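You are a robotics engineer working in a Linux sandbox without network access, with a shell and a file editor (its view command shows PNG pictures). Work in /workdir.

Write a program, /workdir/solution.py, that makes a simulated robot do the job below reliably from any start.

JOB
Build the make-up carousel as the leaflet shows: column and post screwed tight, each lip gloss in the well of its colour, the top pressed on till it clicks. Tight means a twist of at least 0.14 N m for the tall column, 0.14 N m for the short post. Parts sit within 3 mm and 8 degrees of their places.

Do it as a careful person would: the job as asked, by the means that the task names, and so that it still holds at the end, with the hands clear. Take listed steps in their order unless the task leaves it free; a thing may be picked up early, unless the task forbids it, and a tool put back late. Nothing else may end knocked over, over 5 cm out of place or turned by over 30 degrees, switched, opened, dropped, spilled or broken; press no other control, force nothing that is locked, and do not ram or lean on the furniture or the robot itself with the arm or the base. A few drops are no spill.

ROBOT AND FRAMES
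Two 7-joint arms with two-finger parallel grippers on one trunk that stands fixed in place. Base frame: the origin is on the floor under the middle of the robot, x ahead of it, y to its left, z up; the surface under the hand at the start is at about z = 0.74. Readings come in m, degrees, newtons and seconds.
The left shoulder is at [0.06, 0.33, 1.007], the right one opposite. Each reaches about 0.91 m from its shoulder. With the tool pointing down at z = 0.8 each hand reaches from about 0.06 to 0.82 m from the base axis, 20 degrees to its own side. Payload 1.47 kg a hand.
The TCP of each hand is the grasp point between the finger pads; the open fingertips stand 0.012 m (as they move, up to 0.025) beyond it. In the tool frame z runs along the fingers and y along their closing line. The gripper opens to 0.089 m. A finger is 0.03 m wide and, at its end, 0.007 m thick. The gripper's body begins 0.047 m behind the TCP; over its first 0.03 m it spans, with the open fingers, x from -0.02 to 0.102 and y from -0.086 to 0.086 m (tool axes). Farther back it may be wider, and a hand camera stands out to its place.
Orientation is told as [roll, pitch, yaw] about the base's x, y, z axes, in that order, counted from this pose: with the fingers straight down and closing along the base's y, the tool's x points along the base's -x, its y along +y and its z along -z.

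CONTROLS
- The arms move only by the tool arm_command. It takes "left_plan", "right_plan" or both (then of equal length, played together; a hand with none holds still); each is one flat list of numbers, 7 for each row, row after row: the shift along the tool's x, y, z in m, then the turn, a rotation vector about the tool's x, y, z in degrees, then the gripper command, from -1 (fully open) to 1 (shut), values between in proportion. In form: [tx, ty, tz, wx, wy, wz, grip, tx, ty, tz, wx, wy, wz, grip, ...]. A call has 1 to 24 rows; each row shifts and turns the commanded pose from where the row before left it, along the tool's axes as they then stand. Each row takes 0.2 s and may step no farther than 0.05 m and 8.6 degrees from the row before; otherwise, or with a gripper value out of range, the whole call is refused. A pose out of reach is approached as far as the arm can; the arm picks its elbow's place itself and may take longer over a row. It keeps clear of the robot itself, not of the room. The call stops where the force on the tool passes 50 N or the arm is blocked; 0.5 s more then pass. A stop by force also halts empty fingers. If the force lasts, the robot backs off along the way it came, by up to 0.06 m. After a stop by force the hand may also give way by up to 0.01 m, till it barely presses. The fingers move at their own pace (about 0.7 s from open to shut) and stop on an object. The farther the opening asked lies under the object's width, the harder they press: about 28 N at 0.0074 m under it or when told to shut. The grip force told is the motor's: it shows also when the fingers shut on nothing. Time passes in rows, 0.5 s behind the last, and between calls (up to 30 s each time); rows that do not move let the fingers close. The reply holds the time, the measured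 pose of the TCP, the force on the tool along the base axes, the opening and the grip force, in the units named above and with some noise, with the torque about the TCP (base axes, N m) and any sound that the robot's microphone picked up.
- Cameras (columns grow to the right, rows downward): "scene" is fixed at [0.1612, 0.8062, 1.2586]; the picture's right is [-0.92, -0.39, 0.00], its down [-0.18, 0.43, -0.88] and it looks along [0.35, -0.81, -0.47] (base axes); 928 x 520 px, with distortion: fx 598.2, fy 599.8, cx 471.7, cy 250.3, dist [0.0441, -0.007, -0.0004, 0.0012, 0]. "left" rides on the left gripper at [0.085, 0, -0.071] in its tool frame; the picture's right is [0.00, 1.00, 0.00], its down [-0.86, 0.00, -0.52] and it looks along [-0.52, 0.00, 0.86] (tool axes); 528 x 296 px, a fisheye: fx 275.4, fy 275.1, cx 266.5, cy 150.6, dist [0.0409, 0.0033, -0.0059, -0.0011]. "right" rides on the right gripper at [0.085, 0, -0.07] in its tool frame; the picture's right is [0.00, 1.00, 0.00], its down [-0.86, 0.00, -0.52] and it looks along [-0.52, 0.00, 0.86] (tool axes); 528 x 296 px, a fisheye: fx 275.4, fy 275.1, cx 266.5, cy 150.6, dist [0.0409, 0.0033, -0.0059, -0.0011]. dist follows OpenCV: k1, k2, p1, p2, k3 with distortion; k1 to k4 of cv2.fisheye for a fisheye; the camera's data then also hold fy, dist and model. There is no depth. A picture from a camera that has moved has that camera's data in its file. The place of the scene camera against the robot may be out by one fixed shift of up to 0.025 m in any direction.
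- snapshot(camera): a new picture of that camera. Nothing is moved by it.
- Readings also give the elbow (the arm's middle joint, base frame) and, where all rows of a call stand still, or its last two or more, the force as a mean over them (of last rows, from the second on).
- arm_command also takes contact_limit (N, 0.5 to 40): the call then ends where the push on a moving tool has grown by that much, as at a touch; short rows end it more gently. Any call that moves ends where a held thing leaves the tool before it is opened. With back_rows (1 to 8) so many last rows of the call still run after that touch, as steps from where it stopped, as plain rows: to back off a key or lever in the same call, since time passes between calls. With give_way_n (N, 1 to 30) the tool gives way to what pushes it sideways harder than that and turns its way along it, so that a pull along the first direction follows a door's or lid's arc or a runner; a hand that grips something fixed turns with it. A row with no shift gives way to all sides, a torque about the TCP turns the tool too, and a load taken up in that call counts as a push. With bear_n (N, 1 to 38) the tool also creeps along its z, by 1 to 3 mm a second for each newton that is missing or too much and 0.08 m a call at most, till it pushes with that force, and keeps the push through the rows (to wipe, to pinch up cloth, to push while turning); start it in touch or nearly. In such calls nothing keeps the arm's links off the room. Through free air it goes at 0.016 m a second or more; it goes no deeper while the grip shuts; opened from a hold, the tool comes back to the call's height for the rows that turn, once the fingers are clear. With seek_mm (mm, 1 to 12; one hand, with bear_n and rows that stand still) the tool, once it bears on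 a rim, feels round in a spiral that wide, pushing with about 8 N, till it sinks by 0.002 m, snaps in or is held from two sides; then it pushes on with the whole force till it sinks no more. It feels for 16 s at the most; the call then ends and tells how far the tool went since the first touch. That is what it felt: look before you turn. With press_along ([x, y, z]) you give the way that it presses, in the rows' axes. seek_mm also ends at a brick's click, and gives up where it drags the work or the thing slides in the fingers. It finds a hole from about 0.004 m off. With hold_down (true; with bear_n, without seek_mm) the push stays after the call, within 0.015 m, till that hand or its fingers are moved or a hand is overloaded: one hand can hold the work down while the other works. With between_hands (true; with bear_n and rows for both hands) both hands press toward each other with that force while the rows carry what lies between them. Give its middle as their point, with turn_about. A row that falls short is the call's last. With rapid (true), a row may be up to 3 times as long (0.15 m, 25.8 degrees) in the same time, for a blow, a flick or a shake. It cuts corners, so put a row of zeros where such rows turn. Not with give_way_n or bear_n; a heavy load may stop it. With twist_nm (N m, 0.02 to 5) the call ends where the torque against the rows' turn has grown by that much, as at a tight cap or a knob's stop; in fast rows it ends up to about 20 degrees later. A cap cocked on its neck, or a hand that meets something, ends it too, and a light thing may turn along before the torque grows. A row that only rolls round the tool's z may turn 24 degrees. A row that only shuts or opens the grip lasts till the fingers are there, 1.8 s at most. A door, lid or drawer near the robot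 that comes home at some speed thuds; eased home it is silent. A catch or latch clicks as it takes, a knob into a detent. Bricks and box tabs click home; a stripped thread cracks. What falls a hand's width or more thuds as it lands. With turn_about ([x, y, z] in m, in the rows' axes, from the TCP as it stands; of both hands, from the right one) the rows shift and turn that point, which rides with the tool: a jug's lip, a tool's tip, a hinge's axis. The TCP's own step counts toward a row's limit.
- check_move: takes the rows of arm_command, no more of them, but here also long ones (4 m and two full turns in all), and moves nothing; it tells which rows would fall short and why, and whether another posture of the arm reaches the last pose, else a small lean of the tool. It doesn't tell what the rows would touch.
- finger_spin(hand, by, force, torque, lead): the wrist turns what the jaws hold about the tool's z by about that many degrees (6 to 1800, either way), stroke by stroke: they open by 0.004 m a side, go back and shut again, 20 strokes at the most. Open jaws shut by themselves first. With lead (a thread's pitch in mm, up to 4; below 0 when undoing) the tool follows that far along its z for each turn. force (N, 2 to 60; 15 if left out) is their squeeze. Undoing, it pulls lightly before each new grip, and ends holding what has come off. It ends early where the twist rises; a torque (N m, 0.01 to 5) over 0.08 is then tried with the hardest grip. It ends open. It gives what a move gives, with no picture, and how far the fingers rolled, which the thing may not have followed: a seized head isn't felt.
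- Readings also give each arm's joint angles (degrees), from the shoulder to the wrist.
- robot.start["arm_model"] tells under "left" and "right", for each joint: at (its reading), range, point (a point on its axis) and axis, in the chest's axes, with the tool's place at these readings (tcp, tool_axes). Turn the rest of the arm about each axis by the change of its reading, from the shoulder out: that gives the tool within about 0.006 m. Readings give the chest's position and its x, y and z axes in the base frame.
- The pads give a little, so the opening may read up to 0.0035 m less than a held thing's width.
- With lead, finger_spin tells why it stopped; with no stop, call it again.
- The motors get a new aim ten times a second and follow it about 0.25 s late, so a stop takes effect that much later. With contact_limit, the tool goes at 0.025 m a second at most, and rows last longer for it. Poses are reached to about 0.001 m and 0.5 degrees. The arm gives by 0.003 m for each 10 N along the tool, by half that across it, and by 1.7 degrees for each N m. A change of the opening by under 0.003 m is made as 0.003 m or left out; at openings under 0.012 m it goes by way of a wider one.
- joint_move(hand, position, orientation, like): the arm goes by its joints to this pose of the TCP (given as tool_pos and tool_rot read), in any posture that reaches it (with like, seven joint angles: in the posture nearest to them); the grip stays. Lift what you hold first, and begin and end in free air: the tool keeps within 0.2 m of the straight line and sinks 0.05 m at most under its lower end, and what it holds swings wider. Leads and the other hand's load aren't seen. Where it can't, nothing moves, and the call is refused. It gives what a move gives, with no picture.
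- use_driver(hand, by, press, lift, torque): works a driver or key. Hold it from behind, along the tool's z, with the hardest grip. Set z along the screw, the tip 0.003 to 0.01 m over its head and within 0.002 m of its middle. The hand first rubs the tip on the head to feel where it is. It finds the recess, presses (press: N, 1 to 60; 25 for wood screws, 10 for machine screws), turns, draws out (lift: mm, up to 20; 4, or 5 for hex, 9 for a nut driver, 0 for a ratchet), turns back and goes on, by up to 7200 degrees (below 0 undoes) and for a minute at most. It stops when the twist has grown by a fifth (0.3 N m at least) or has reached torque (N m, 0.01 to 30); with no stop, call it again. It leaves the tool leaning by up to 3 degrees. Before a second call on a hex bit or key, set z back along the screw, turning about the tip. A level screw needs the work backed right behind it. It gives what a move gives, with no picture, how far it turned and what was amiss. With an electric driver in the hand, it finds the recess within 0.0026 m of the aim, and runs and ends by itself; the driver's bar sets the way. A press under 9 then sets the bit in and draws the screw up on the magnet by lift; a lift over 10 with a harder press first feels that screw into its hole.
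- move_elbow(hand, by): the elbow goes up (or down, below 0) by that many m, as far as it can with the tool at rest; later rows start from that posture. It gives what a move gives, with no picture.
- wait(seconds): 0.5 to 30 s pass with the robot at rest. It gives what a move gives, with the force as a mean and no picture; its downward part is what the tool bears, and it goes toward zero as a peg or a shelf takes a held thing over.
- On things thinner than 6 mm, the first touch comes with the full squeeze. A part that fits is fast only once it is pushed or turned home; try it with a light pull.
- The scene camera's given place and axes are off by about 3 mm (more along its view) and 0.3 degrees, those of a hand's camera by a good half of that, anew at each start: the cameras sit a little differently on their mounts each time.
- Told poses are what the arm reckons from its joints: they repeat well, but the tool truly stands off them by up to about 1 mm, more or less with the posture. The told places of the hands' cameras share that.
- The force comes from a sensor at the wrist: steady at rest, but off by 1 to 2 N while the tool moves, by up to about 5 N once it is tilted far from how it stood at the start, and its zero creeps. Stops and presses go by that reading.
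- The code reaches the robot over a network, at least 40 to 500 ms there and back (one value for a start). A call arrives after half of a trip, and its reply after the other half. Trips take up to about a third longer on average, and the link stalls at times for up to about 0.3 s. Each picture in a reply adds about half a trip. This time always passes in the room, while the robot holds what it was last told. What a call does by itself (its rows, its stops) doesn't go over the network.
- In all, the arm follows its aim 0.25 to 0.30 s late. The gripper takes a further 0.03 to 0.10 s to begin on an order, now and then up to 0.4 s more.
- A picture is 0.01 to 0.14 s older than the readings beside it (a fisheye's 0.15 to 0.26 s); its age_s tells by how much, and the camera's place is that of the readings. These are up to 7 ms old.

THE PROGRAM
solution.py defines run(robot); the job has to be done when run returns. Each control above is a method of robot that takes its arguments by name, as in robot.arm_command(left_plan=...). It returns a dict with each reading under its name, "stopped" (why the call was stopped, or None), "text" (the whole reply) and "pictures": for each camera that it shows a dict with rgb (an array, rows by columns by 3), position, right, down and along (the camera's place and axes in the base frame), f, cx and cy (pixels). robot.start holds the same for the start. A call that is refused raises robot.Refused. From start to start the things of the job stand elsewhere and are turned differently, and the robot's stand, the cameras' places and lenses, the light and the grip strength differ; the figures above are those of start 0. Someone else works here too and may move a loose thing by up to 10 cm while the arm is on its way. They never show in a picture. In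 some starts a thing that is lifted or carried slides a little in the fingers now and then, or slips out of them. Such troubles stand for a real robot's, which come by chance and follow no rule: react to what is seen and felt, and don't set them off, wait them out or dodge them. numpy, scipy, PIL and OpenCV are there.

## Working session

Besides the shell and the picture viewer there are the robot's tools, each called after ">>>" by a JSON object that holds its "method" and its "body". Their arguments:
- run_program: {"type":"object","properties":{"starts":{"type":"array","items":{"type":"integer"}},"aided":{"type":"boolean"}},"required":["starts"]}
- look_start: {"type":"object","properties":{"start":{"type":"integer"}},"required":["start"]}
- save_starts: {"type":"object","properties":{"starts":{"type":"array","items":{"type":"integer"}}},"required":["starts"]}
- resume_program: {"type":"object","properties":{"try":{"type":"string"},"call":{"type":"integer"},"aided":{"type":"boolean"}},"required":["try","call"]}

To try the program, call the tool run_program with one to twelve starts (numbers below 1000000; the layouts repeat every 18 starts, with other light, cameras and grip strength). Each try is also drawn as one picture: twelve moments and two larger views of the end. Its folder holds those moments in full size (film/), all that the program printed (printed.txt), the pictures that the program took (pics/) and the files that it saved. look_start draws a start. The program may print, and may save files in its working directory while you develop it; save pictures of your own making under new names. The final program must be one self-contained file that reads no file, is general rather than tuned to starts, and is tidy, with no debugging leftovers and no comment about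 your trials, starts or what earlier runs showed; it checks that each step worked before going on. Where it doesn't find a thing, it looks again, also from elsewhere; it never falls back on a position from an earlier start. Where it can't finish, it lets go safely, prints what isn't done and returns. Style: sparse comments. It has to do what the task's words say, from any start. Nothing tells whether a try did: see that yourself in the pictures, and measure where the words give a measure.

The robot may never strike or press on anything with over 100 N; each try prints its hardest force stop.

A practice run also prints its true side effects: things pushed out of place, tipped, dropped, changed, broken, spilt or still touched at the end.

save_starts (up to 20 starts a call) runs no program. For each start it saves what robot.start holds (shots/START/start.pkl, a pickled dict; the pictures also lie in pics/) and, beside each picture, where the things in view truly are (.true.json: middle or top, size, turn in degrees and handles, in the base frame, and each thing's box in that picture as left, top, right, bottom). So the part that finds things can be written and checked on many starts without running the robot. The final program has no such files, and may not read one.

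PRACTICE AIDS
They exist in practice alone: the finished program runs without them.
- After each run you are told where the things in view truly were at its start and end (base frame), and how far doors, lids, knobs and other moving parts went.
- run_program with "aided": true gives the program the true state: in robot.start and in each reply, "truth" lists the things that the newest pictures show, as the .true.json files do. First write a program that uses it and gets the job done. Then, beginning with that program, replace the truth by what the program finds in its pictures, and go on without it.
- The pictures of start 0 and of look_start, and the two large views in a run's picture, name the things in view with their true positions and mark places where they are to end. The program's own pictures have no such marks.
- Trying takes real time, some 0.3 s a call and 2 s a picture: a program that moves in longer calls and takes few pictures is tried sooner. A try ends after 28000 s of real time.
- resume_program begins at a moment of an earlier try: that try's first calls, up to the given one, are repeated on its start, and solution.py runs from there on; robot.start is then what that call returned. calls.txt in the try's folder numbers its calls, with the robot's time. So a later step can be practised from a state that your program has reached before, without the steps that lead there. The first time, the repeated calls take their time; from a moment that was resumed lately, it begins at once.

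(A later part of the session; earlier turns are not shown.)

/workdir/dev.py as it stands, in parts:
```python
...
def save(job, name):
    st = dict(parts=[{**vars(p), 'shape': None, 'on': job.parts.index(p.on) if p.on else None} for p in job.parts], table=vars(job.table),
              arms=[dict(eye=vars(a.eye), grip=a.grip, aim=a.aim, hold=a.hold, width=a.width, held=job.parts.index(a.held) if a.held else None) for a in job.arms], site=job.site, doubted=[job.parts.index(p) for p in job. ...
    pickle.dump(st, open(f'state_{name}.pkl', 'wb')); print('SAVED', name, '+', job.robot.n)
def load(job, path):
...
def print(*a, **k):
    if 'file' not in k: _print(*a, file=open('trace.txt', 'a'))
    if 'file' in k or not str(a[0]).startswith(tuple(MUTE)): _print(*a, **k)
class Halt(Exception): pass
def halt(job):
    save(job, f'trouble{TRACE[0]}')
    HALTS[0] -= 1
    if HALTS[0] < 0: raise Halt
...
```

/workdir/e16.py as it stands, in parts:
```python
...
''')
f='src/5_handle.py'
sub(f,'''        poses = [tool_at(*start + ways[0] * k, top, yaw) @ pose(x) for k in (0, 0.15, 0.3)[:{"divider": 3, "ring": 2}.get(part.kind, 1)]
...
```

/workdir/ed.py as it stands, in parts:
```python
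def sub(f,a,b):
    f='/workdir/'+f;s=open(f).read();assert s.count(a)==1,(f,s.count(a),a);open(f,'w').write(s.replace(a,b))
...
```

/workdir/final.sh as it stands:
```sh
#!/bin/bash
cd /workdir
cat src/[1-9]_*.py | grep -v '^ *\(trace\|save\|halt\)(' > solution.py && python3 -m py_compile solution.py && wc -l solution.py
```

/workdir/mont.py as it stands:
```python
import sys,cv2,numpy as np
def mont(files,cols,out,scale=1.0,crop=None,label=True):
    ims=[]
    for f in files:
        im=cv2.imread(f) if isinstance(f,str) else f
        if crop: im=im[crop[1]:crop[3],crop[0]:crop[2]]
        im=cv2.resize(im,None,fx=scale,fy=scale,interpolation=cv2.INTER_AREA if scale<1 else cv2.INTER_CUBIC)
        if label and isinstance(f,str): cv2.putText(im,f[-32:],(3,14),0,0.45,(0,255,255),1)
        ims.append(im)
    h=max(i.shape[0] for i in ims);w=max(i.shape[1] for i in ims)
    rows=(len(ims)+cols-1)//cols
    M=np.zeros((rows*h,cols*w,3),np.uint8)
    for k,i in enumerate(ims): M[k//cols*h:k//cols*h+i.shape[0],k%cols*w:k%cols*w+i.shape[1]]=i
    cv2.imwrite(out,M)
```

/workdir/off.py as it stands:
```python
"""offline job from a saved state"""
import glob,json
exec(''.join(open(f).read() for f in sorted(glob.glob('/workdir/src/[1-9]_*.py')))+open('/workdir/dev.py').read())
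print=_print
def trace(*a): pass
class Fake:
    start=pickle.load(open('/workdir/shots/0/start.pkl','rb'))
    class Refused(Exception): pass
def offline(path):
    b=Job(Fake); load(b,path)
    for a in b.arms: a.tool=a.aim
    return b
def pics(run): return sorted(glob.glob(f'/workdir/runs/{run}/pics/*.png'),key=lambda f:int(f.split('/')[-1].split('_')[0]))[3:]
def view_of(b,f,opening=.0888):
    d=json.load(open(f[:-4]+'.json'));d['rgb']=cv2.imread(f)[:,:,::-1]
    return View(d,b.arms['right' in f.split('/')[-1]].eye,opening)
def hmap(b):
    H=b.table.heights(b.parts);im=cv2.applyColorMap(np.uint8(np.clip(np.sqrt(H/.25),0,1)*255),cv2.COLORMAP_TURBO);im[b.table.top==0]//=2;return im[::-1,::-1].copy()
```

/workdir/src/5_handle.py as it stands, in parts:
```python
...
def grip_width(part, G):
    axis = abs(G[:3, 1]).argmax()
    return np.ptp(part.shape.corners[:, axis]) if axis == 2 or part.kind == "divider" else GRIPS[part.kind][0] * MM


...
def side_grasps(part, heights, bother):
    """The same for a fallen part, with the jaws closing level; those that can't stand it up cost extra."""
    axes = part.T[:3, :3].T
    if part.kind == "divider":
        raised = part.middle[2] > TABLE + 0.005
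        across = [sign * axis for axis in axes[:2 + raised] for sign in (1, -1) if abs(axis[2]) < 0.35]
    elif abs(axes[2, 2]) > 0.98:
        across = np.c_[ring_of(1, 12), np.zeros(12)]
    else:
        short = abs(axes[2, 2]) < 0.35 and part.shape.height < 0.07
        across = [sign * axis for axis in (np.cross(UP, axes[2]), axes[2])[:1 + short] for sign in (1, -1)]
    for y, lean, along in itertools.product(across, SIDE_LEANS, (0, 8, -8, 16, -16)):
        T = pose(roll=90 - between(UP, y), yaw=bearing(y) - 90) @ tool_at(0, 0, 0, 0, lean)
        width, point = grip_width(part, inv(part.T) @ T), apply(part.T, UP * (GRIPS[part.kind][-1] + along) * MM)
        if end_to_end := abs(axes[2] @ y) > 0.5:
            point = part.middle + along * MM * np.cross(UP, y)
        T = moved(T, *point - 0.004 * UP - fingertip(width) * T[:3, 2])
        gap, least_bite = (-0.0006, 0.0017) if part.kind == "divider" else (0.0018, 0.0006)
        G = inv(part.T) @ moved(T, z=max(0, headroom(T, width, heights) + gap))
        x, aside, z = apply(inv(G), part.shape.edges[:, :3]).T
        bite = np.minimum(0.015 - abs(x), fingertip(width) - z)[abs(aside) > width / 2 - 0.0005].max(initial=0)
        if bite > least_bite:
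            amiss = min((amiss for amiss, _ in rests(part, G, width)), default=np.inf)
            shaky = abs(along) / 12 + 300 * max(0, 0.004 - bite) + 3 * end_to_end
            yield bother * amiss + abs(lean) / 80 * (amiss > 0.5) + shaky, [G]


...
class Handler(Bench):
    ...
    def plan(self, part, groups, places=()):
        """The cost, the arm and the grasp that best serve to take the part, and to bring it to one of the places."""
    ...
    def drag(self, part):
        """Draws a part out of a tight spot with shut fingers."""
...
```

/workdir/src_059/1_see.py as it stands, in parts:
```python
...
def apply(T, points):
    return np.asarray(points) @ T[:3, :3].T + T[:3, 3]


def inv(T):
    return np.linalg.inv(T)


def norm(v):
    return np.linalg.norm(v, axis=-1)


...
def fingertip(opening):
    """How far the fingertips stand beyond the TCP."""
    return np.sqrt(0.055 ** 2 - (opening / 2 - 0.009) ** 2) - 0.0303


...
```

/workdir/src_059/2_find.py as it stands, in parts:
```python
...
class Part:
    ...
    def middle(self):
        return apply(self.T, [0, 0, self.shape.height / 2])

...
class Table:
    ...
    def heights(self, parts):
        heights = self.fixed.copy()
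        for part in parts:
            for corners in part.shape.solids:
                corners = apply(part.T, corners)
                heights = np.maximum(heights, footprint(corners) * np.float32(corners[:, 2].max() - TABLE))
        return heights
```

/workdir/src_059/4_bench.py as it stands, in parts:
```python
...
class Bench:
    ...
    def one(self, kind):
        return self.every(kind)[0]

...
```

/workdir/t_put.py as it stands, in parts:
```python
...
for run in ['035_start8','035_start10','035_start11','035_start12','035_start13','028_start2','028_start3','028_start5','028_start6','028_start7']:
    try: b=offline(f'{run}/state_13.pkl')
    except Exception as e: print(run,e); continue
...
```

View /workdir/v/e059_hand.png

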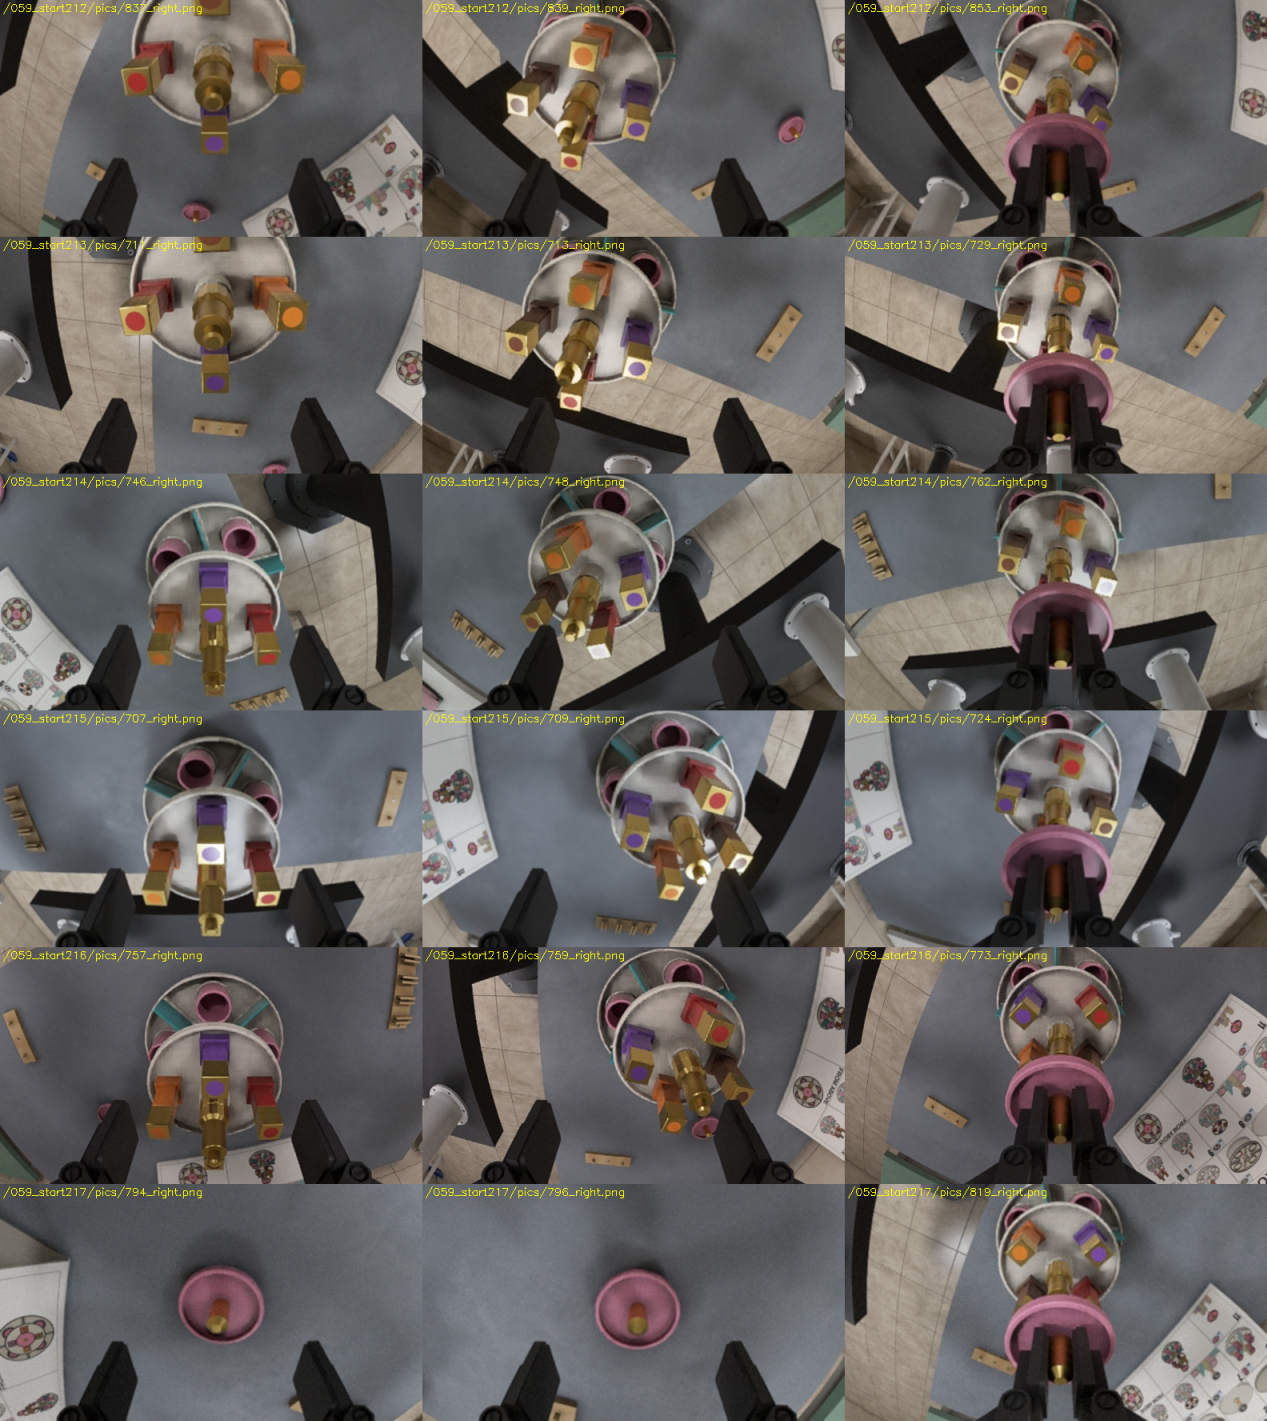

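View /workdir/v/e059_end.png

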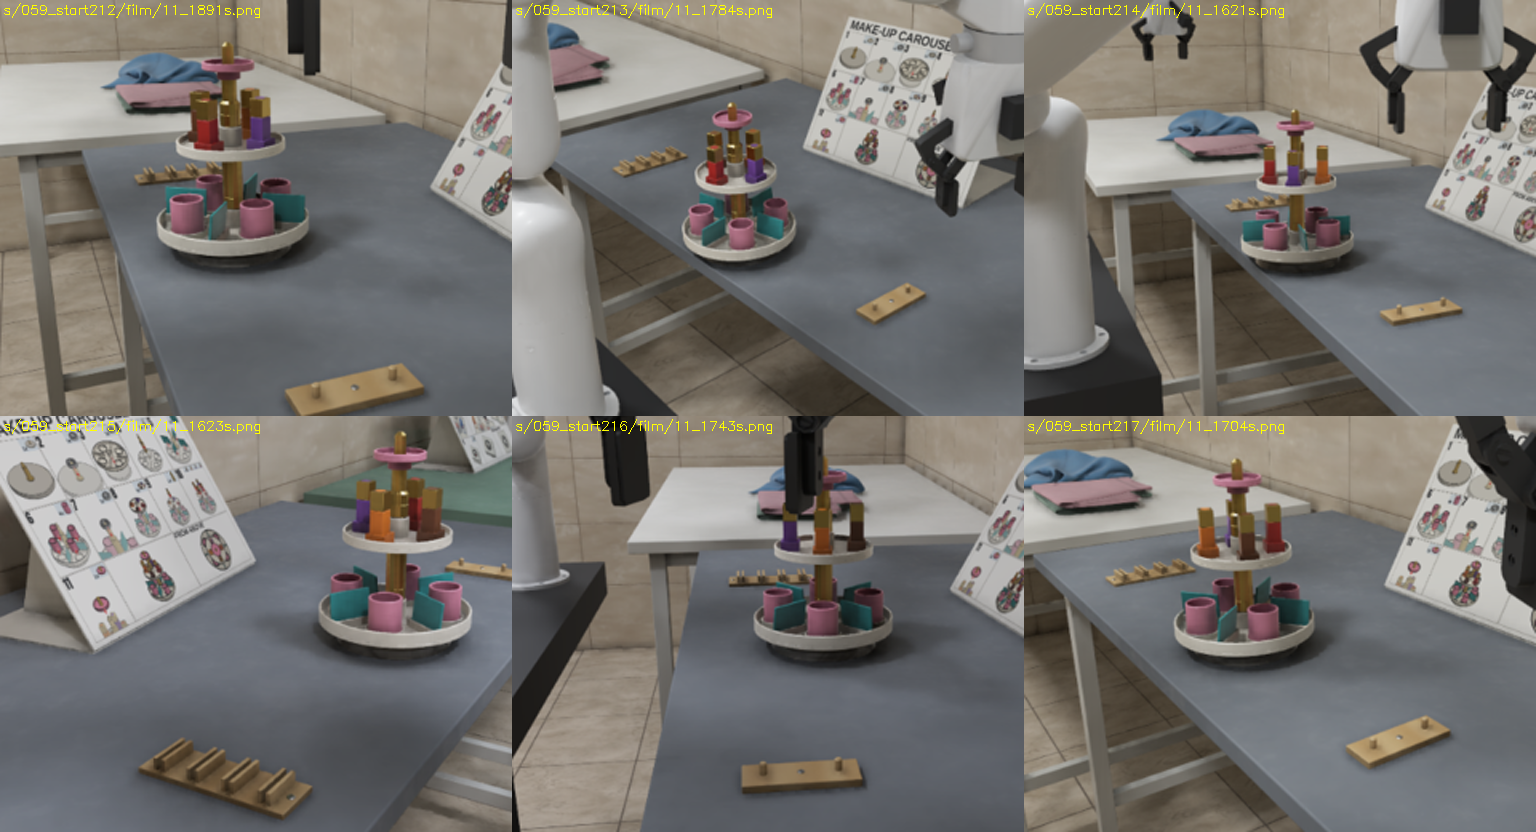

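```bash
cd /workdir && python3 - <<'EOF'
import glob,json,numpy as np
from mont import mont
calls=[l.split() for l in open('runs/059_start212/calls.txt')]
P=sorted(glob.glob('runs/059_start212/pics/*.png'),key=lambda f:int(f.split('/')[-1].split('_')[0]))[3:]
snaps=[int(c[0]) for c in calls if c[-1]=='snapshot']; spins=[int(c[0]) for c in calls if c[-1]=='finger_spin']; print(spins,len(P),len(snaps))
sel=[(n,f) for n,f in zip(snaps,P) if spins[2]-165<n<spins[2]]
for n,f in sel:
    j=json.load(open(f[:-4]+'.json')); print(n,f.split('/')[-1][:-4],np.round(np.array(j['position'])*1e3).astype(int).tolist(),end=' | ')
mont([f for n,f in sel][2:50],8,'v/p212.png',.62,(114,40,414,296),label=False)
EOF
```

```text
[143, 144, 637, 638] 179 179
473 525_right [564, -501, 888] | 475 528_right [454, -623, 886] | 477 530_right [555, -602, 869] | 485 538_right [466, -443, 980] | 487 540_right [552, -563, 980] | 489 542_right [405, -577, 980] | 492 545_right [560, -522, 897] | 494 547_right [446, -638, 874] | 496 549_right [548, -620, 868] | 504 558_right [463, -450, 980] | 506 560_right [547, -570, 979] | 508 562_right [401, -582, 980] | 511 565_right [538, -510, 914] | 513 567_right [419, -622, 894] | 515 569_right [522, -612, 895] | 522 576_right [461, -452, 980] | 524 579_right [543, -573, 980] | 526 581_right [396, -584, 980] | 529 584_right [557, -519, 886] | 531 586_right [436, -629, 885] | 533 588_right [538, -618, 869] | 541 596_right [460, -456, 980] | 543 598_right [542, -577, 979] | 545 600_right [396, -586, 979] | 548 604_right [562, -544, 883] | 550 606_right [441, -653, 860] | 552 608_right [540, -635, 839] | 559 615_right [477, -441, 981] | 561 617_right [564, -560, 981] | 563 619_right [418, -575, 981] | 566 622_right [565, -524, 888] | 568 624_right [436, -624, 887]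 | 570 626_right [538, -622, 870] | 578 635_right [466, -452, 980] | 580 637_right [549, -573, 980] | 582 639_right [402, -584, 980] | 585 642_right [564, -548, 882] | 587 644_right [434, -647, 863] | 589 646_right [534, -638, 840] | 601 658_right [508, -673, 868] | 603 660_right [365, -593, 866] | 605 663_right [412, -676, 828] | 618 676_right [553, -585, 919] | 620 678_right [492, -668, 914] | 622 680_right [395, -629, 915] | 629 687_right [453, -192, 1040] | 
```

View /workdir/v/p212.png

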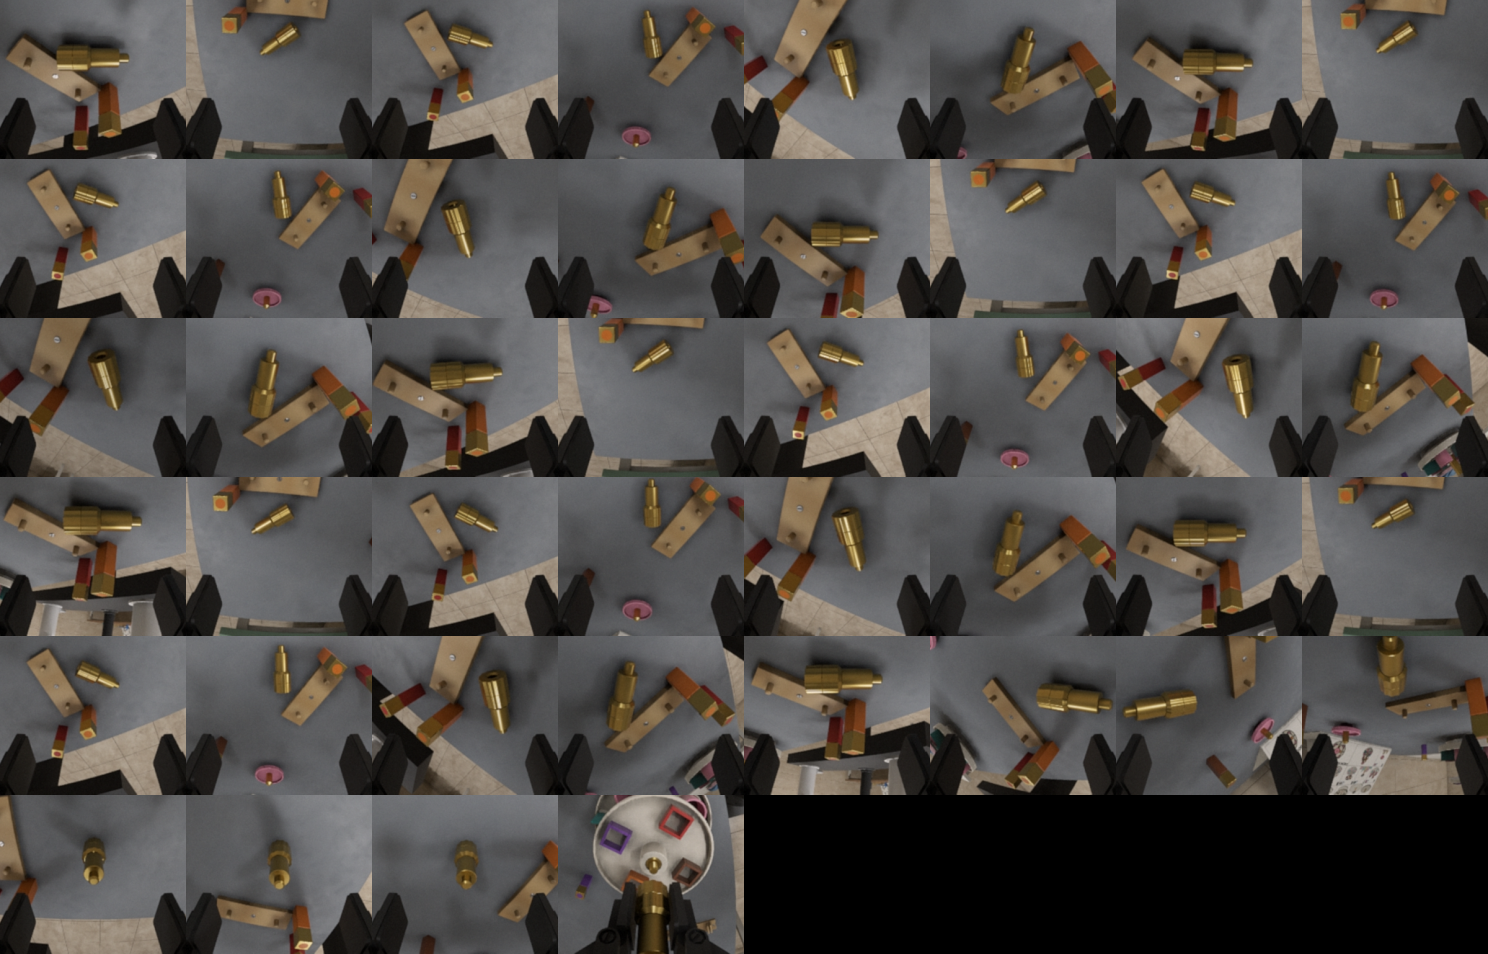

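```bash
cd /workdir && cat > t17.py <<'EOF'
import sys
exec(open('off.py').read().replace('/workdir/src/','/workdir/'+sys.argv[1]+'/'))
out=[]
for run in sorted(glob.glob('runs/04[56]_start*')):
    b=offline(run[5:]+'/state_13.pkl'); p=b.one('post')
    cost,arm,G=b.plan(p,list(side_grasps(p,b.heights(0.0,p),2.5)))
    n=int(run.split('start')[1])%18
    if arm is None:
        def stop(arm,T): raise Halt(norm(T[:2,3]-p.middle[:2]))
        b.travel=stop
        try: b.drag(p); out.append(f'{n}:NONE')
        except Halt as h: out.append(f'{n}:drag{h.args[0]*1e3:.0f}')
        continue
    w=grip_width(p,G); x,y,z=apply(inv(G),p.shape.edges[:,:3]).T
    bites=[np.minimum(.015-abs(x),fingertip(w)-z)[s*y>w/2-.0005].max()*1e3 for s in (1,-1)]
    out.append(f'{n}:w{w*1e3:.0f} c{cost:.1f} b{bites[0]:.0f}/{bites[1]:.0f}')
print(sys.argv[1],' | '.join(out))
EOF
python3 - <<'EOF'
from ed import *
sub('src/5_handle.py','''        bite = np.minimum(0.015 - abs(x), fingertip(width) - z)[abs(aside) > width / 2 - 0.0005].max(initial=0)
''','''        depth = np.minimum(0.015 - abs(x), fingertip(width) - z)
        bite = min(depth[side * aside > width / 2 - 0.0005].max(initial=0) for side in (1, -1))
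''')
EOF
for s in src_056 src_059 src; do python3 t17.py $s; done
```

```text
src_056 13:w24 c6.4 b8/8 | 14:drag0 | 15:w24 c2.6 b9/9 | 16:w24 c4.7 b7/7 | 17:w24 c4.0 b7/7 | 0:w24 c2.2 b14/14 | 1:w24 c4.4 b7/7 | 2:w24 c4.8 b7/7 | 3:w24 c5.5 b10/10 | 4:w24 c1.8 b9/9 | 5:w24 c2.0 b10/10 | 6:w24 c5.2 b9/9 | 7:w24 c5.4 b7/7 | 8:w24 c2.5 b9/9 | 9:w24 c1.7 b9/9 | 10:w24 c2.1 b15/15 | 11:w24 c9.5 b2/2 | 12:w24 c4.8 b7/7
src_059 13:w24 c6.4 b8/8 | 14:w65 c8.0 b-6/2 | 15:w24 c2.6 b9/9 | 16:w24 c4.7 b7/7 | 17:w24 c4.0 b7/7 | 0:w24 c2.2 b14/14 | 1:w24 c4.4 b7/7 | 2:w24 c4.8 b7/7 | 3:w24 c5.5 b10/10 | 4:w24 c1.8 b9/9 | 5:w24 c2.0 b10/10 | 6:w24 c5.2 b9/9 | 7:w24 c5.4 b7/7 | 8:w24 c2.5 b9/9 | 9:w24 c1.7 b9/9 | 10:w24 c2.1 b15/15 | 11:w65 c7.7 b8/14 | 12:w24 c4.8 b7/7
src 13:w24 c6.4 b8/8 | 14:drag0 | 15:w24 c2.6 b9/9 | 16:w24 c4.7 b7/7 | 17:w24 c4.0 b7/7 | 0:w24 c2.2 b14/14 | 1:w24 c4.4 b7/7 | 2:w24 c4.8 b7/7 | 3:w24 c5.5 b10/10 | 4:w24 c1.8 b9/9 | 5:w24 c2.0 b10/10 | 6:w24 c5.2 b9/9 | 7:w24 c5.4 b7/7 | 8:w24 c2.5 b9/9 | 9:w24 c1.7 b9/9 | 10:w24 c2.1 b15/15 | 11:w65 c7.7 b8/14 | 12:w24 c4.8 b7/7
```

```bash
cd /workdir && python3 t16.py 16 purple pot post && ./final.sh && cp solution.py final_060.py && rm -rf src_060 && cp -r src src_060 && grep -c "trace\|halt(\|save(\|truth" solution.py
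```

```text
purple lying 14/16 r100/a75/t34:NO r86/a83/t-17:NO
purple up 14/16 r112/a-75/t-58:drag12 r113/a74/t32:drag0
pot lying 16/16 
pot up 16/16 
post lying 11/16 r107/a-98/t86:NO r111/a36/t-78:NO r105/a-39/t29:NO r88/a30/t-16:NO r95/a-28/t40:NO
post up 16/16 
1661 solution.py
0
```

>>> {"method": "run_program", "body": {"starts": [224,227,230,245,248,222]}}

```text
start 224: the program ran to its end; ended at 1444 s after 686 calls; force stops 0; side effects: none; picture: runs/060_start224/film.png
truly, at the start (base frame, m): carousel foot middle [0.546, -0.105, 0.773], turned -77.0 degrees; bearing ring middle [0.405, -0.081, 0.744], turned 84.0 degrees; bearing ring middle [0.704, -0.138, 0.744], turned -86.0 degrees; divider middle [0.428, 0.28, 0.768], turned -90.0 degrees; brush pot middle [0.701, -0.022, 0.763], turned -126.0 degrees; divider middle [0.461, 0.28, 0.768], turned -90.0 degrees; brush pot middle [0.701, -0.203, 0.763], turned -124.0 degrees; divider middle [0.5, 0.28, 0.768], turned -90.0 degrees; brush pot middle [0.433, 0.403, 0.763], turned 105.0 degrees; divider middle [0.536, 0.28, 0.768], turned -90.0 degrees; brush pot middle [0.374, 0.333, 0.763], turned 24.0 degrees; lip gloss middle [0.573, -0.468, 0.771], turned 111.0 degrees; lip gloss middle [0.719, -0.273, 0.771], turned 164.0 degrees; lip gloss middle [0.559, -0.541, 0.771], turned 160.0 degrees; lip gloss middle [0.393, -0.45, 0.771], turned -65.0 degrees; large deck middle [0.484, 0.11, 0.754], turned -83.0 degrees
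truly, at the end (base frame, m): carousel foot middle [0.488, -0.091, 0.773], turned -72.0 degrees; bearing ring middle [0.488, -0.092, 0.865], turned -65.0 degrees; divider middle [0.467, -0.152, 0.791], turned -110.0 degrees; brush pot middle [0.514, -0.148, 0.792], turned 18.0 degrees; divider middle [0.512, -0.032, 0.791], turned 70.0 degrees; brush pot middle [0.461, -0.034, 0.792], turned -83.0 degrees; divider middle [0.426, -0.07, 0.791], turned 160.0 degrees; brush pot middle [0.431, -0.116, 0.792], turned 52.0 degrees; divider middle [0.547, -0.115, 0.791], turned -20.0 degrees; brush pot middle [0.544, -0.065, 0.792], turned 48.0 degrees; lip gloss middle [0.461, -0.056, 0.904], turned 129.0 degrees; lip gloss middle [0.454, -0.118, 0.904], turned -141.0 degrees; lip gloss middle [0.516, -0.126, 0.904], turned -142.0 degrees; lip gloss middle [0.523, -0.063, 0.904], turned -51.0 degrees; large deck middle [0.488, -0.091, 0.779], turned -110.0 degrees; small deck middle [0.488, -0.091, 0.883], turned 129.0 degrees
Trying again: the small deck has slid in the fingers.
The carousel is built.

start 227: the program ran to its end; ended at 1611 s after 731 calls; force stops 0; side effects: none; picture: runs/060_start227/film.png
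truly, at the start (base frame, m): carousel foot middle [0.608, 0.066, 0.773], turned -91.0 degrees; bearing ring middle [0.753, 0.081, 0.744], turned 134.0 degrees; bearing ring middle [0.463, 0.018, 0.744], turned 139.0 degrees; divider middle [0.478, 0.43, 0.768], turned -90.0 degrees; brush pot middle [0.762, 0.011, 0.763], turned -135.0 degrees; divider middle [0.511, 0.43, 0.768], turned -90.0 degrees; brush pot middle [0.66, -0.056, 0.763], turned -101.0 degrees; divider middle [0.55, 0.43, 0.768], turned -90.0 degrees; brush pot middle [0.747, 0.325, 0.763], turned -36.0 degrees; divider middle [0.586, 0.43, 0.768], turned -90.0 degrees; brush pot middle [0.634, 0.5, 0.763], turned -29.0 degrees; lip gloss middle [0.655, -0.119, 0.771], turned 125.0 degrees; lip gloss middle [0.597, -0.4, 0.771], turned 23.0 degrees; lip gloss middle [0.657, -0.19, 0.771], turned -175.0 degrees; lip gloss middle [0.711, -0.205, 0.771], turned 144.0 degrees; large deck middle [0.557, 0.263, 0.754], turned -90.0 degrees
truly, at the end (base frame, m): carousel foot middle [0.468, 0.084, 0.773], turned -130.0 degrees; divider middle [0.415, 0.12, 0.791], turned 143.0 degrees; brush pot middle [0.53, 0.092, 0.792], turned 39.0 degrees; divider middle [0.508, 0.135, 0.791], turned 53.0 degrees; brush pot middle [0.459, 0.145, 0.792], turned -122.0 degrees; divider middle [0.518, 0.044, 0.791], turned -37.0 degrees; brush pot middle [0.477, 0.022, 0.792], turned -15.0 degrees; divider middle [0.431, 0.031, 0.791], turned -127.0 degrees; brush pot middle [0.407, 0.075, 0.792], turned -66.0 degrees; lip gloss middle [0.441, 0.119, 0.904], turned 37.0 degrees; lip gloss middle [0.433, 0.057, 0.904], turned 128.0 degrees; lip gloss middle [0.495, 0.049, 0.904], turned -53.0 degrees; lip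 gloss middle [0.503, 0.111, 0.904], turned 127.0 degrees; large deck middle [0.468, 0.084, 0.779], turned -127.0 degrees; small deck middle [0.468, 0.084, 0.883], turned 127.0 degrees; tall column middle [0.468, 0.084, 0.852], turned -50.0 degrees
Trying again: the small deck isn't where it should be.
Trying again: the post has moved.
Trying again: the post has moved.
The carousel is built.

start 230: the program ran to its end; ended at 1464 s after 649 calls; force stops 0; side effects: none; picture: runs/060_start230/film.png
truly, at the start (base frame, m): carousel foot middle [0.538, -0.136, 0.773], turned -87.0 degrees; bearing ring middle [0.634, 0.083, 0.744], turned -81.0 degrees; bearing ring middle [0.399, -0.225, 0.744], turned 107.0 degrees; divider middle [0.428, 0.23, 0.768], turned -90.0 degrees; brush pot middle [0.637, 0.181, 0.763], turned -102.0 degrees; divider middle [0.461, 0.23, 0.768], turned -90.0 degrees; brush pot middle [0.689, -0.097, 0.763], turned 77.0 degrees; divider middle [0.5, 0.23, 0.768], turned -90.0 degrees; brush pot middle [0.642, 0.302, 0.763], turned 55.0 degrees; divider middle [0.536, 0.23, 0.768], turned -90.0 degrees; brush pot middle [0.782, 0.096, 0.763], turned -52.0 degrees; lip gloss middle [0.4, -0.436, 0.771], turned 52.0 degrees; lip gloss middle [0.66, -0.032, 0.771], turned 141.0 degrees; lip gloss middle [0.416, -0.498, 0.771], turned -90.0 degrees; lip gloss middle [0.655, -0.556, 0.771], turned 164.0 degrees; large deck middle [0.478, 0.076, 0.754], turned -84.0 degrees
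truly, at the end (base frame, m): carousel foot middle [0.477, -0.11, 0.773], turned -133.0 degrees; bearing ring middle [0.478, -0.11, 0.865], turned -124.0 degrees; divider middle [0.536, -0.137, 0.791], turned -27.0 degrees; brush pot middle [0.457, -0.051, 0.792], turned -83.0 degrees; divider middle [0.419, -0.083, 0.791], turned 153.0 degrees; brush pot middle [0.496, -0.169, 0.792], turned -116.0 degrees; divider middle [0.504, -0.05, 0.791], turned 63.0 degrees; brush pot middle [0.418, -0.129, 0.792], turned 14.0 degrees; divider middle [0.45, -0.168, 0.791], turned -117.0 degrees; brush pot middle [0.536, -0.09, 0.792], turned 147.0 degrees; lip gloss middle [0.439, -0.131, 0.904], turned 30.0 degrees; lip gloss middle [0.499, -0.148, 0.904], turned 119.0 degrees; lip gloss middle [0.455, -0.071, 0.904], turned 120.0 degrees; large deck middle [0.477, -0.109, 0.779], turned -117.0 degrees; small deck middle [0.477, -0.109, 0.883], turned -150.0 degrees; tall column middle [0.477, -0.11, 0.852], turned -56.0 degrees
Trying again: the post has moved.
Trying again: the post had no room round it for the fingers.
The carousel is built.

start 245: the program ran to its end; ended at 2260 s after 1025 calls; force stops 0; side effects: none; picture: runs/060_start245/film.png
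truly, at the start (base frame, m): carousel foot middle [0.608, 0.066, 0.773], turned -91.0 degrees; bearing ring middle [0.753, 0.081, 0.744], turned 134.0 degrees; bearing ring middle [0.463, 0.018, 0.744], turned 139.0 degrees; divider middle [0.478, 0.43, 0.768], turned -90.0 degrees; brush pot middle [0.762, 0.011, 0.763], turned -135.0 degrees; divider middle [0.511, 0.43, 0.768], turned -90.0 degrees; brush pot middle [0.66, -0.056, 0.763], turned -101.0 degrees; divider middle [0.55, 0.43, 0.768], turned -90.0 degrees; brush pot middle [0.747, 0.325, 0.763], turned -36.0 degrees; divider middle [0.586, 0.43, 0.768], turned -90.0 degrees; brush pot middle [0.634, 0.5, 0.763], turned -29.0 degrees; lip gloss middle [0.655, -0.119, 0.771], turned 125.0 degrees; lip gloss middle [0.597, -0.4, 0.771], turned 23.0 degrees; lip gloss middle [0.657, -0.19, 0.771], turned -175.0 degrees; lip gloss middle [0.711, -0.205, 0.771], turned 144.0 degrees; large deck middle [0.557, 0.263, 0.754], turned -90.0 degrees
truly, at the end (base frame, m): carousel foot middle [0.517, 0.059, 0.773], turned -133.0 degrees; bearing ring middle [0.753, 0.081, 0.744], turned 134.0 degrees; divider middle [0.535, -0.002, 0.791], turned -72.0 degrees; brush pot middle [0.488, 0.004, 0.792], turned -58.0 degrees; divider middle [0.58, 0.078, 0.791], turned -162.0 degrees; brush pot middle [0.167, -0.078, 0.069], turned -151.0 degrees; divider middle [0.499, 0.121, 0.791], turned 108.0 degrees; brush pot middle [0.573, 0.031, 0.792], turned 177.0 degrees; divider middle [0.456, 0.042, 0.791], turned -162.0 degrees; brush pot middle [0.545, 0.115, 0.792], turned -85.0 degrees; lip gloss middle [0.655, -0.119, 0.771], turned 125.0 degrees; lip gloss middle [0.597, -0.4, 0.771], turned 23.0 degrees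; lip gloss middle [0.657, -0.19, 0.771], turned -175.0 degrees; lip gloss middle [0.711, -0.205, 0.771], turned 144.0 degrees; large deck middle [0.517, 0.06, 0.779], turned -162.0 degrees; small deck middle [0.505, -0.139, 0.754], turned 153.0 degrees
Trying again: the ring isn't where it should be.
Trying again: the divider didn't go home.
Trying again: the divider isn't where it should be.
Trying again: the pot has slid in the fingers.
Trying again: the pot slipped out of the fingers.
Trying again: the pot is nowhere to be seen.
Trying again: the pot is nowhere to be seen.
Trying again: the pot is nowhere to be seen.
Trying again: the pot is nowhere to be seen.
Trying again: the pot is nowhere to be seen.
Trying again: the pot is nowhere to be seen.
Trying again: the pot is nowhere to be seen.
Trying again: the pot is nowhere to be seen.
Trying again: the pot is nowhere to be seen.
Trying again: the pot is nowhere to be seen.
Trying again: the pot is nowhere to be seen.
Stopped, as the pot is nowhere to be seen. Not fitted: pot, ring, small deck, post, red, orange, brown, purple, top.

start 248: the program ran to its end; ended at 1644 s after 715 calls; force stops 0; side effects: none; picture: runs/060_start248/film.png
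truly, at the start (base frame, m): carousel foot middle [0.538, -0.136, 0.773], turned -87.0 degrees; bearing ring middle [0.634, 0.083, 0.744], turned -81.0 degrees; bearing ring middle [0.399, -0.225, 0.744], turned 107.0 degrees; divider middle [0.428, 0.23, 0.768], turned -90.0 degrees; brush pot middle [0.637, 0.181, 0.763], turned -102.0 degrees; divider middle [0.461, 0.23, 0.768], turned -90.0 degrees; brush pot middle [0.689, -0.097, 0.763], turned 77.0 degrees; divider middle [0.5, 0.23, 0.768], turned -90.0 degrees; brush pot middle [0.642, 0.302, 0.763], turned 55.0 degrees; divider middle [0.536, 0.23, 0.768], turned -90.0 degrees; brush pot middle [0.782, 0.096, 0.763], turned -52.0 degrees; lip gloss middle [0.4, -0.436, 0.771], turned 52.0 degrees; lip gloss middle [0.66, -0.032, 0.771], turned 141.0 degrees; lip gloss middle [0.416, -0.498, 0.771], turned -90.0 degrees; lip gloss middle [0.655, -0.556, 0.771], turned 164.0 degrees; large deck middle [0.478, 0.076, 0.754], turned -84.0 degrees
truly, at the end (base frame, m): carousel foot middle [0.481, -0.109, 0.773], turned -136.0 degrees; bearing ring middle [0.482, -0.109, 0.865], turned -131.0 degrees; divider middle [0.515, -0.055, 0.791], turned 60.0 degrees; brush pot middle [0.465, -0.049, 0.792], turned -87.0 degrees; divider middle [0.427, -0.075, 0.791], turned 150.0 degrees; brush pot middle [0.497, -0.169, 0.792], turned -113.0 degrees; divider middle [0.538, -0.14, 0.791], turned -30.0 degrees; brush pot middle [0.421, -0.125, 0.792], turned -23.0 degrees; divider middle [0.448, -0.163, 0.791], turned -120.0 degrees; brush pot middle [0.542, -0.093, 0.792], turned 128.0 degrees; lip gloss middle [0.456, -0.145, 0.904], turned 144.0 degrees; lip gloss middle [0.518, -0.135, 0.904], turned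 54.0 degrees; lip gloss middle [0.508, -0.074, 0.904], turned 54.0 degrees; lip gloss middle [0.446, -0.084, 0.904], turned 144.0 degrees; large deck middle [0.481, -0.109, 0.779], turned -120.0 degrees; small deck middle [0.482, -0.11, 0.883], turned -126.0 degrees
Trying again: the small deck has slid in the fingers.
Trying again: the post had no room round it for the fingers.
The carousel is built.

start 222: the program ran to its end; ended at 1492 s after 678 calls; force stops 0; side effects: none; picture: runs/060_start222/film.png
truly, at the start (base frame, m): carousel foot middle [0.552, -0.011, 0.773], turned -90.0 degrees; bearing ring middle [0.651, -0.154, 0.744], turned -24.0 degrees; bearing ring middle [0.387, 0.031, 0.744], turned 54.0 degrees; divider middle [0.428, 0.38, 0.768], turned -90.0 degrees; brush pot middle [0.653, 0.484, 0.763], turned -12.0 degrees; divider middle [0.461, 0.38, 0.768], turned -90.0 degrees; brush pot middle [0.741, 0.371, 0.763], turned -126.0 degrees; divider middle [0.5, 0.38, 0.768], turned -90.0 degrees; brush pot middle [0.733, 0.006, 0.763], turned 162.0 degrees; divider middle [0.536, 0.38, 0.768], turned -90.0 degrees; brush pot middle [0.69, 0.184, 0.763], turned -42.0 degrees; lip gloss middle [0.555, -0.389, 0.771], turned 20.0 degrees; lip gloss middle [0.444, -0.021, 0.771], turned 97.0 degrees; lip gloss middle [0.441, -0.384, 0.771], turned -107.0 degrees; lip gloss middle [0.419, -0.066, 0.771], turned 93.0 degrees; large deck middle [0.49, 0.222, 0.754], turned 93.0 degrees
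truly, at the end (base frame, m): carousel foot middle [0.576, 0.001, 0.773], turned -69.0 degrees; bearing ring middle [0.576, 0.0, 0.865], turned 13.0 degrees; divider middle [0.54, -0.054, 0.791], turned -124.0 degrees; brush pot middle [0.564, 0.061, 0.792], turned -46.0 degrees; divider middle [0.613, 0.052, 0.791], turned 56.0 degrees; brush pot middle [0.514, -0.011, 0.792], turned -57.0 degrees; divider middle [0.63, -0.034, 0.791], turned 146.0 degrees; brush pot middle [0.636, 0.012, 0.792], turned 23.0 degrees; divider middle [0.521, 0.035, 0.791], turned 146.0 degrees; brush pot middle [0.587, -0.061, 0.792], turned -33.0 degrees; lip gloss middle [0.561, 0.043, 0.904], turned 110.0 degrees; lip gloss middle [0.534, -0.013, 0.904], turned -70.0 degrees; lip gloss middle [0.59, -0.041, 0.904], turned -161.0 degrees; lip gloss middle [0.617, 0.016, 0.904], turned 19.0 degrees; large deck middle [0.575, 0.001, 0.779], turned 56.0 degrees; small deck middle [0.576, 0.001, 0.883], turned 109.0 degrees
Trying again: the foot isn't where it should be.
Trying again: the divider slipped out of the fingers.
The carousel is built.
```

```bash
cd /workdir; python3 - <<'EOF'
import glob,json,numpy as np
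from mont import mont
R='runs/060_start245'
calls=[l.split() for l in open(R+'/calls.txt')]
P=sorted(glob.glob(R+'/pics/*.png'),key=lambda f:int(f.split('/')[-1].split('_')[0]))[3:]
snaps=[(int(c[0]),c[1]) for c in calls if c[-1]=='snapshot']; print(len(P),len(snaps))
k=len(snaps)-12*19
sel=list(zip(snaps,P))[k-8:k+7]
for n,f in sel:
    j=json.load(open(f[:-4]+'.json')); print(n,f.split('/')[-1][:-4],np.round(np.array(j['position'])*1e3).astype(int).tolist())
print(' '.join(f'{c[0]}:{c[1]}{c[-1][0]}' for c in calls[sel[0][0][0]:sel[9][0][0]]))
mont([f for n,f in sel][2:14],3,'v/p245.png',.85)
EOF
```

```text
328 328
(431, '929.7') 479_left [552, -48, 992]
(436, '944.7') 485_right [570, -40, 902]
(439, '951.4') 488_right [726, 4, 894]
(441, '955.1') 490_right [631, 42, 884]
(448, '969.0') 497_right [370, 132, 909]
(455, '985.0') 504_right [495, -259, 912]
(457, '988.6') 506_right [480, -157, 893]
(459, '992.3') 509_right [377, -146, 884]
(467, '1005.4') 517_right [368, -32, 980]
(469, '1010.3') 519_right [516, -19, 980]
(471, '1015.1') 521_right [453, -152, 980]
(477, '1032.8') 527_left [314, 80, 1049]
(479, '1035.8') 529_left [516, 55, 1050]
(481, '1039.5') 531_left [537, 323, 1049]
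(483, '1042.5') 533_left [322, 324, 1049]
432:933.6a 433:937.2a 434:940.7a 435:944.6a 436:944.7s 437:950.0a 438:951.3a 439:951.4s 440:955.0a 441:955.1s 442:956.6a 443:959.0a 444:960.6a 445:962.2a 446:963.5a 447:968.8a 448:969.0s 449:973.7a 450:975.5a 451:976.9a 452:978.0a 453:979.3a 454:984.8a 455:985.0s 456:988.5a 457:988.6s 458:992.2a 459:992.3s 460:994.2a 461:996.6a 462:998.2a 463:999.9a 464:1000.9a 465:1003.1a 466:1005.2a 467:1005.4s 468:1010.1a 469:1010.3s
```

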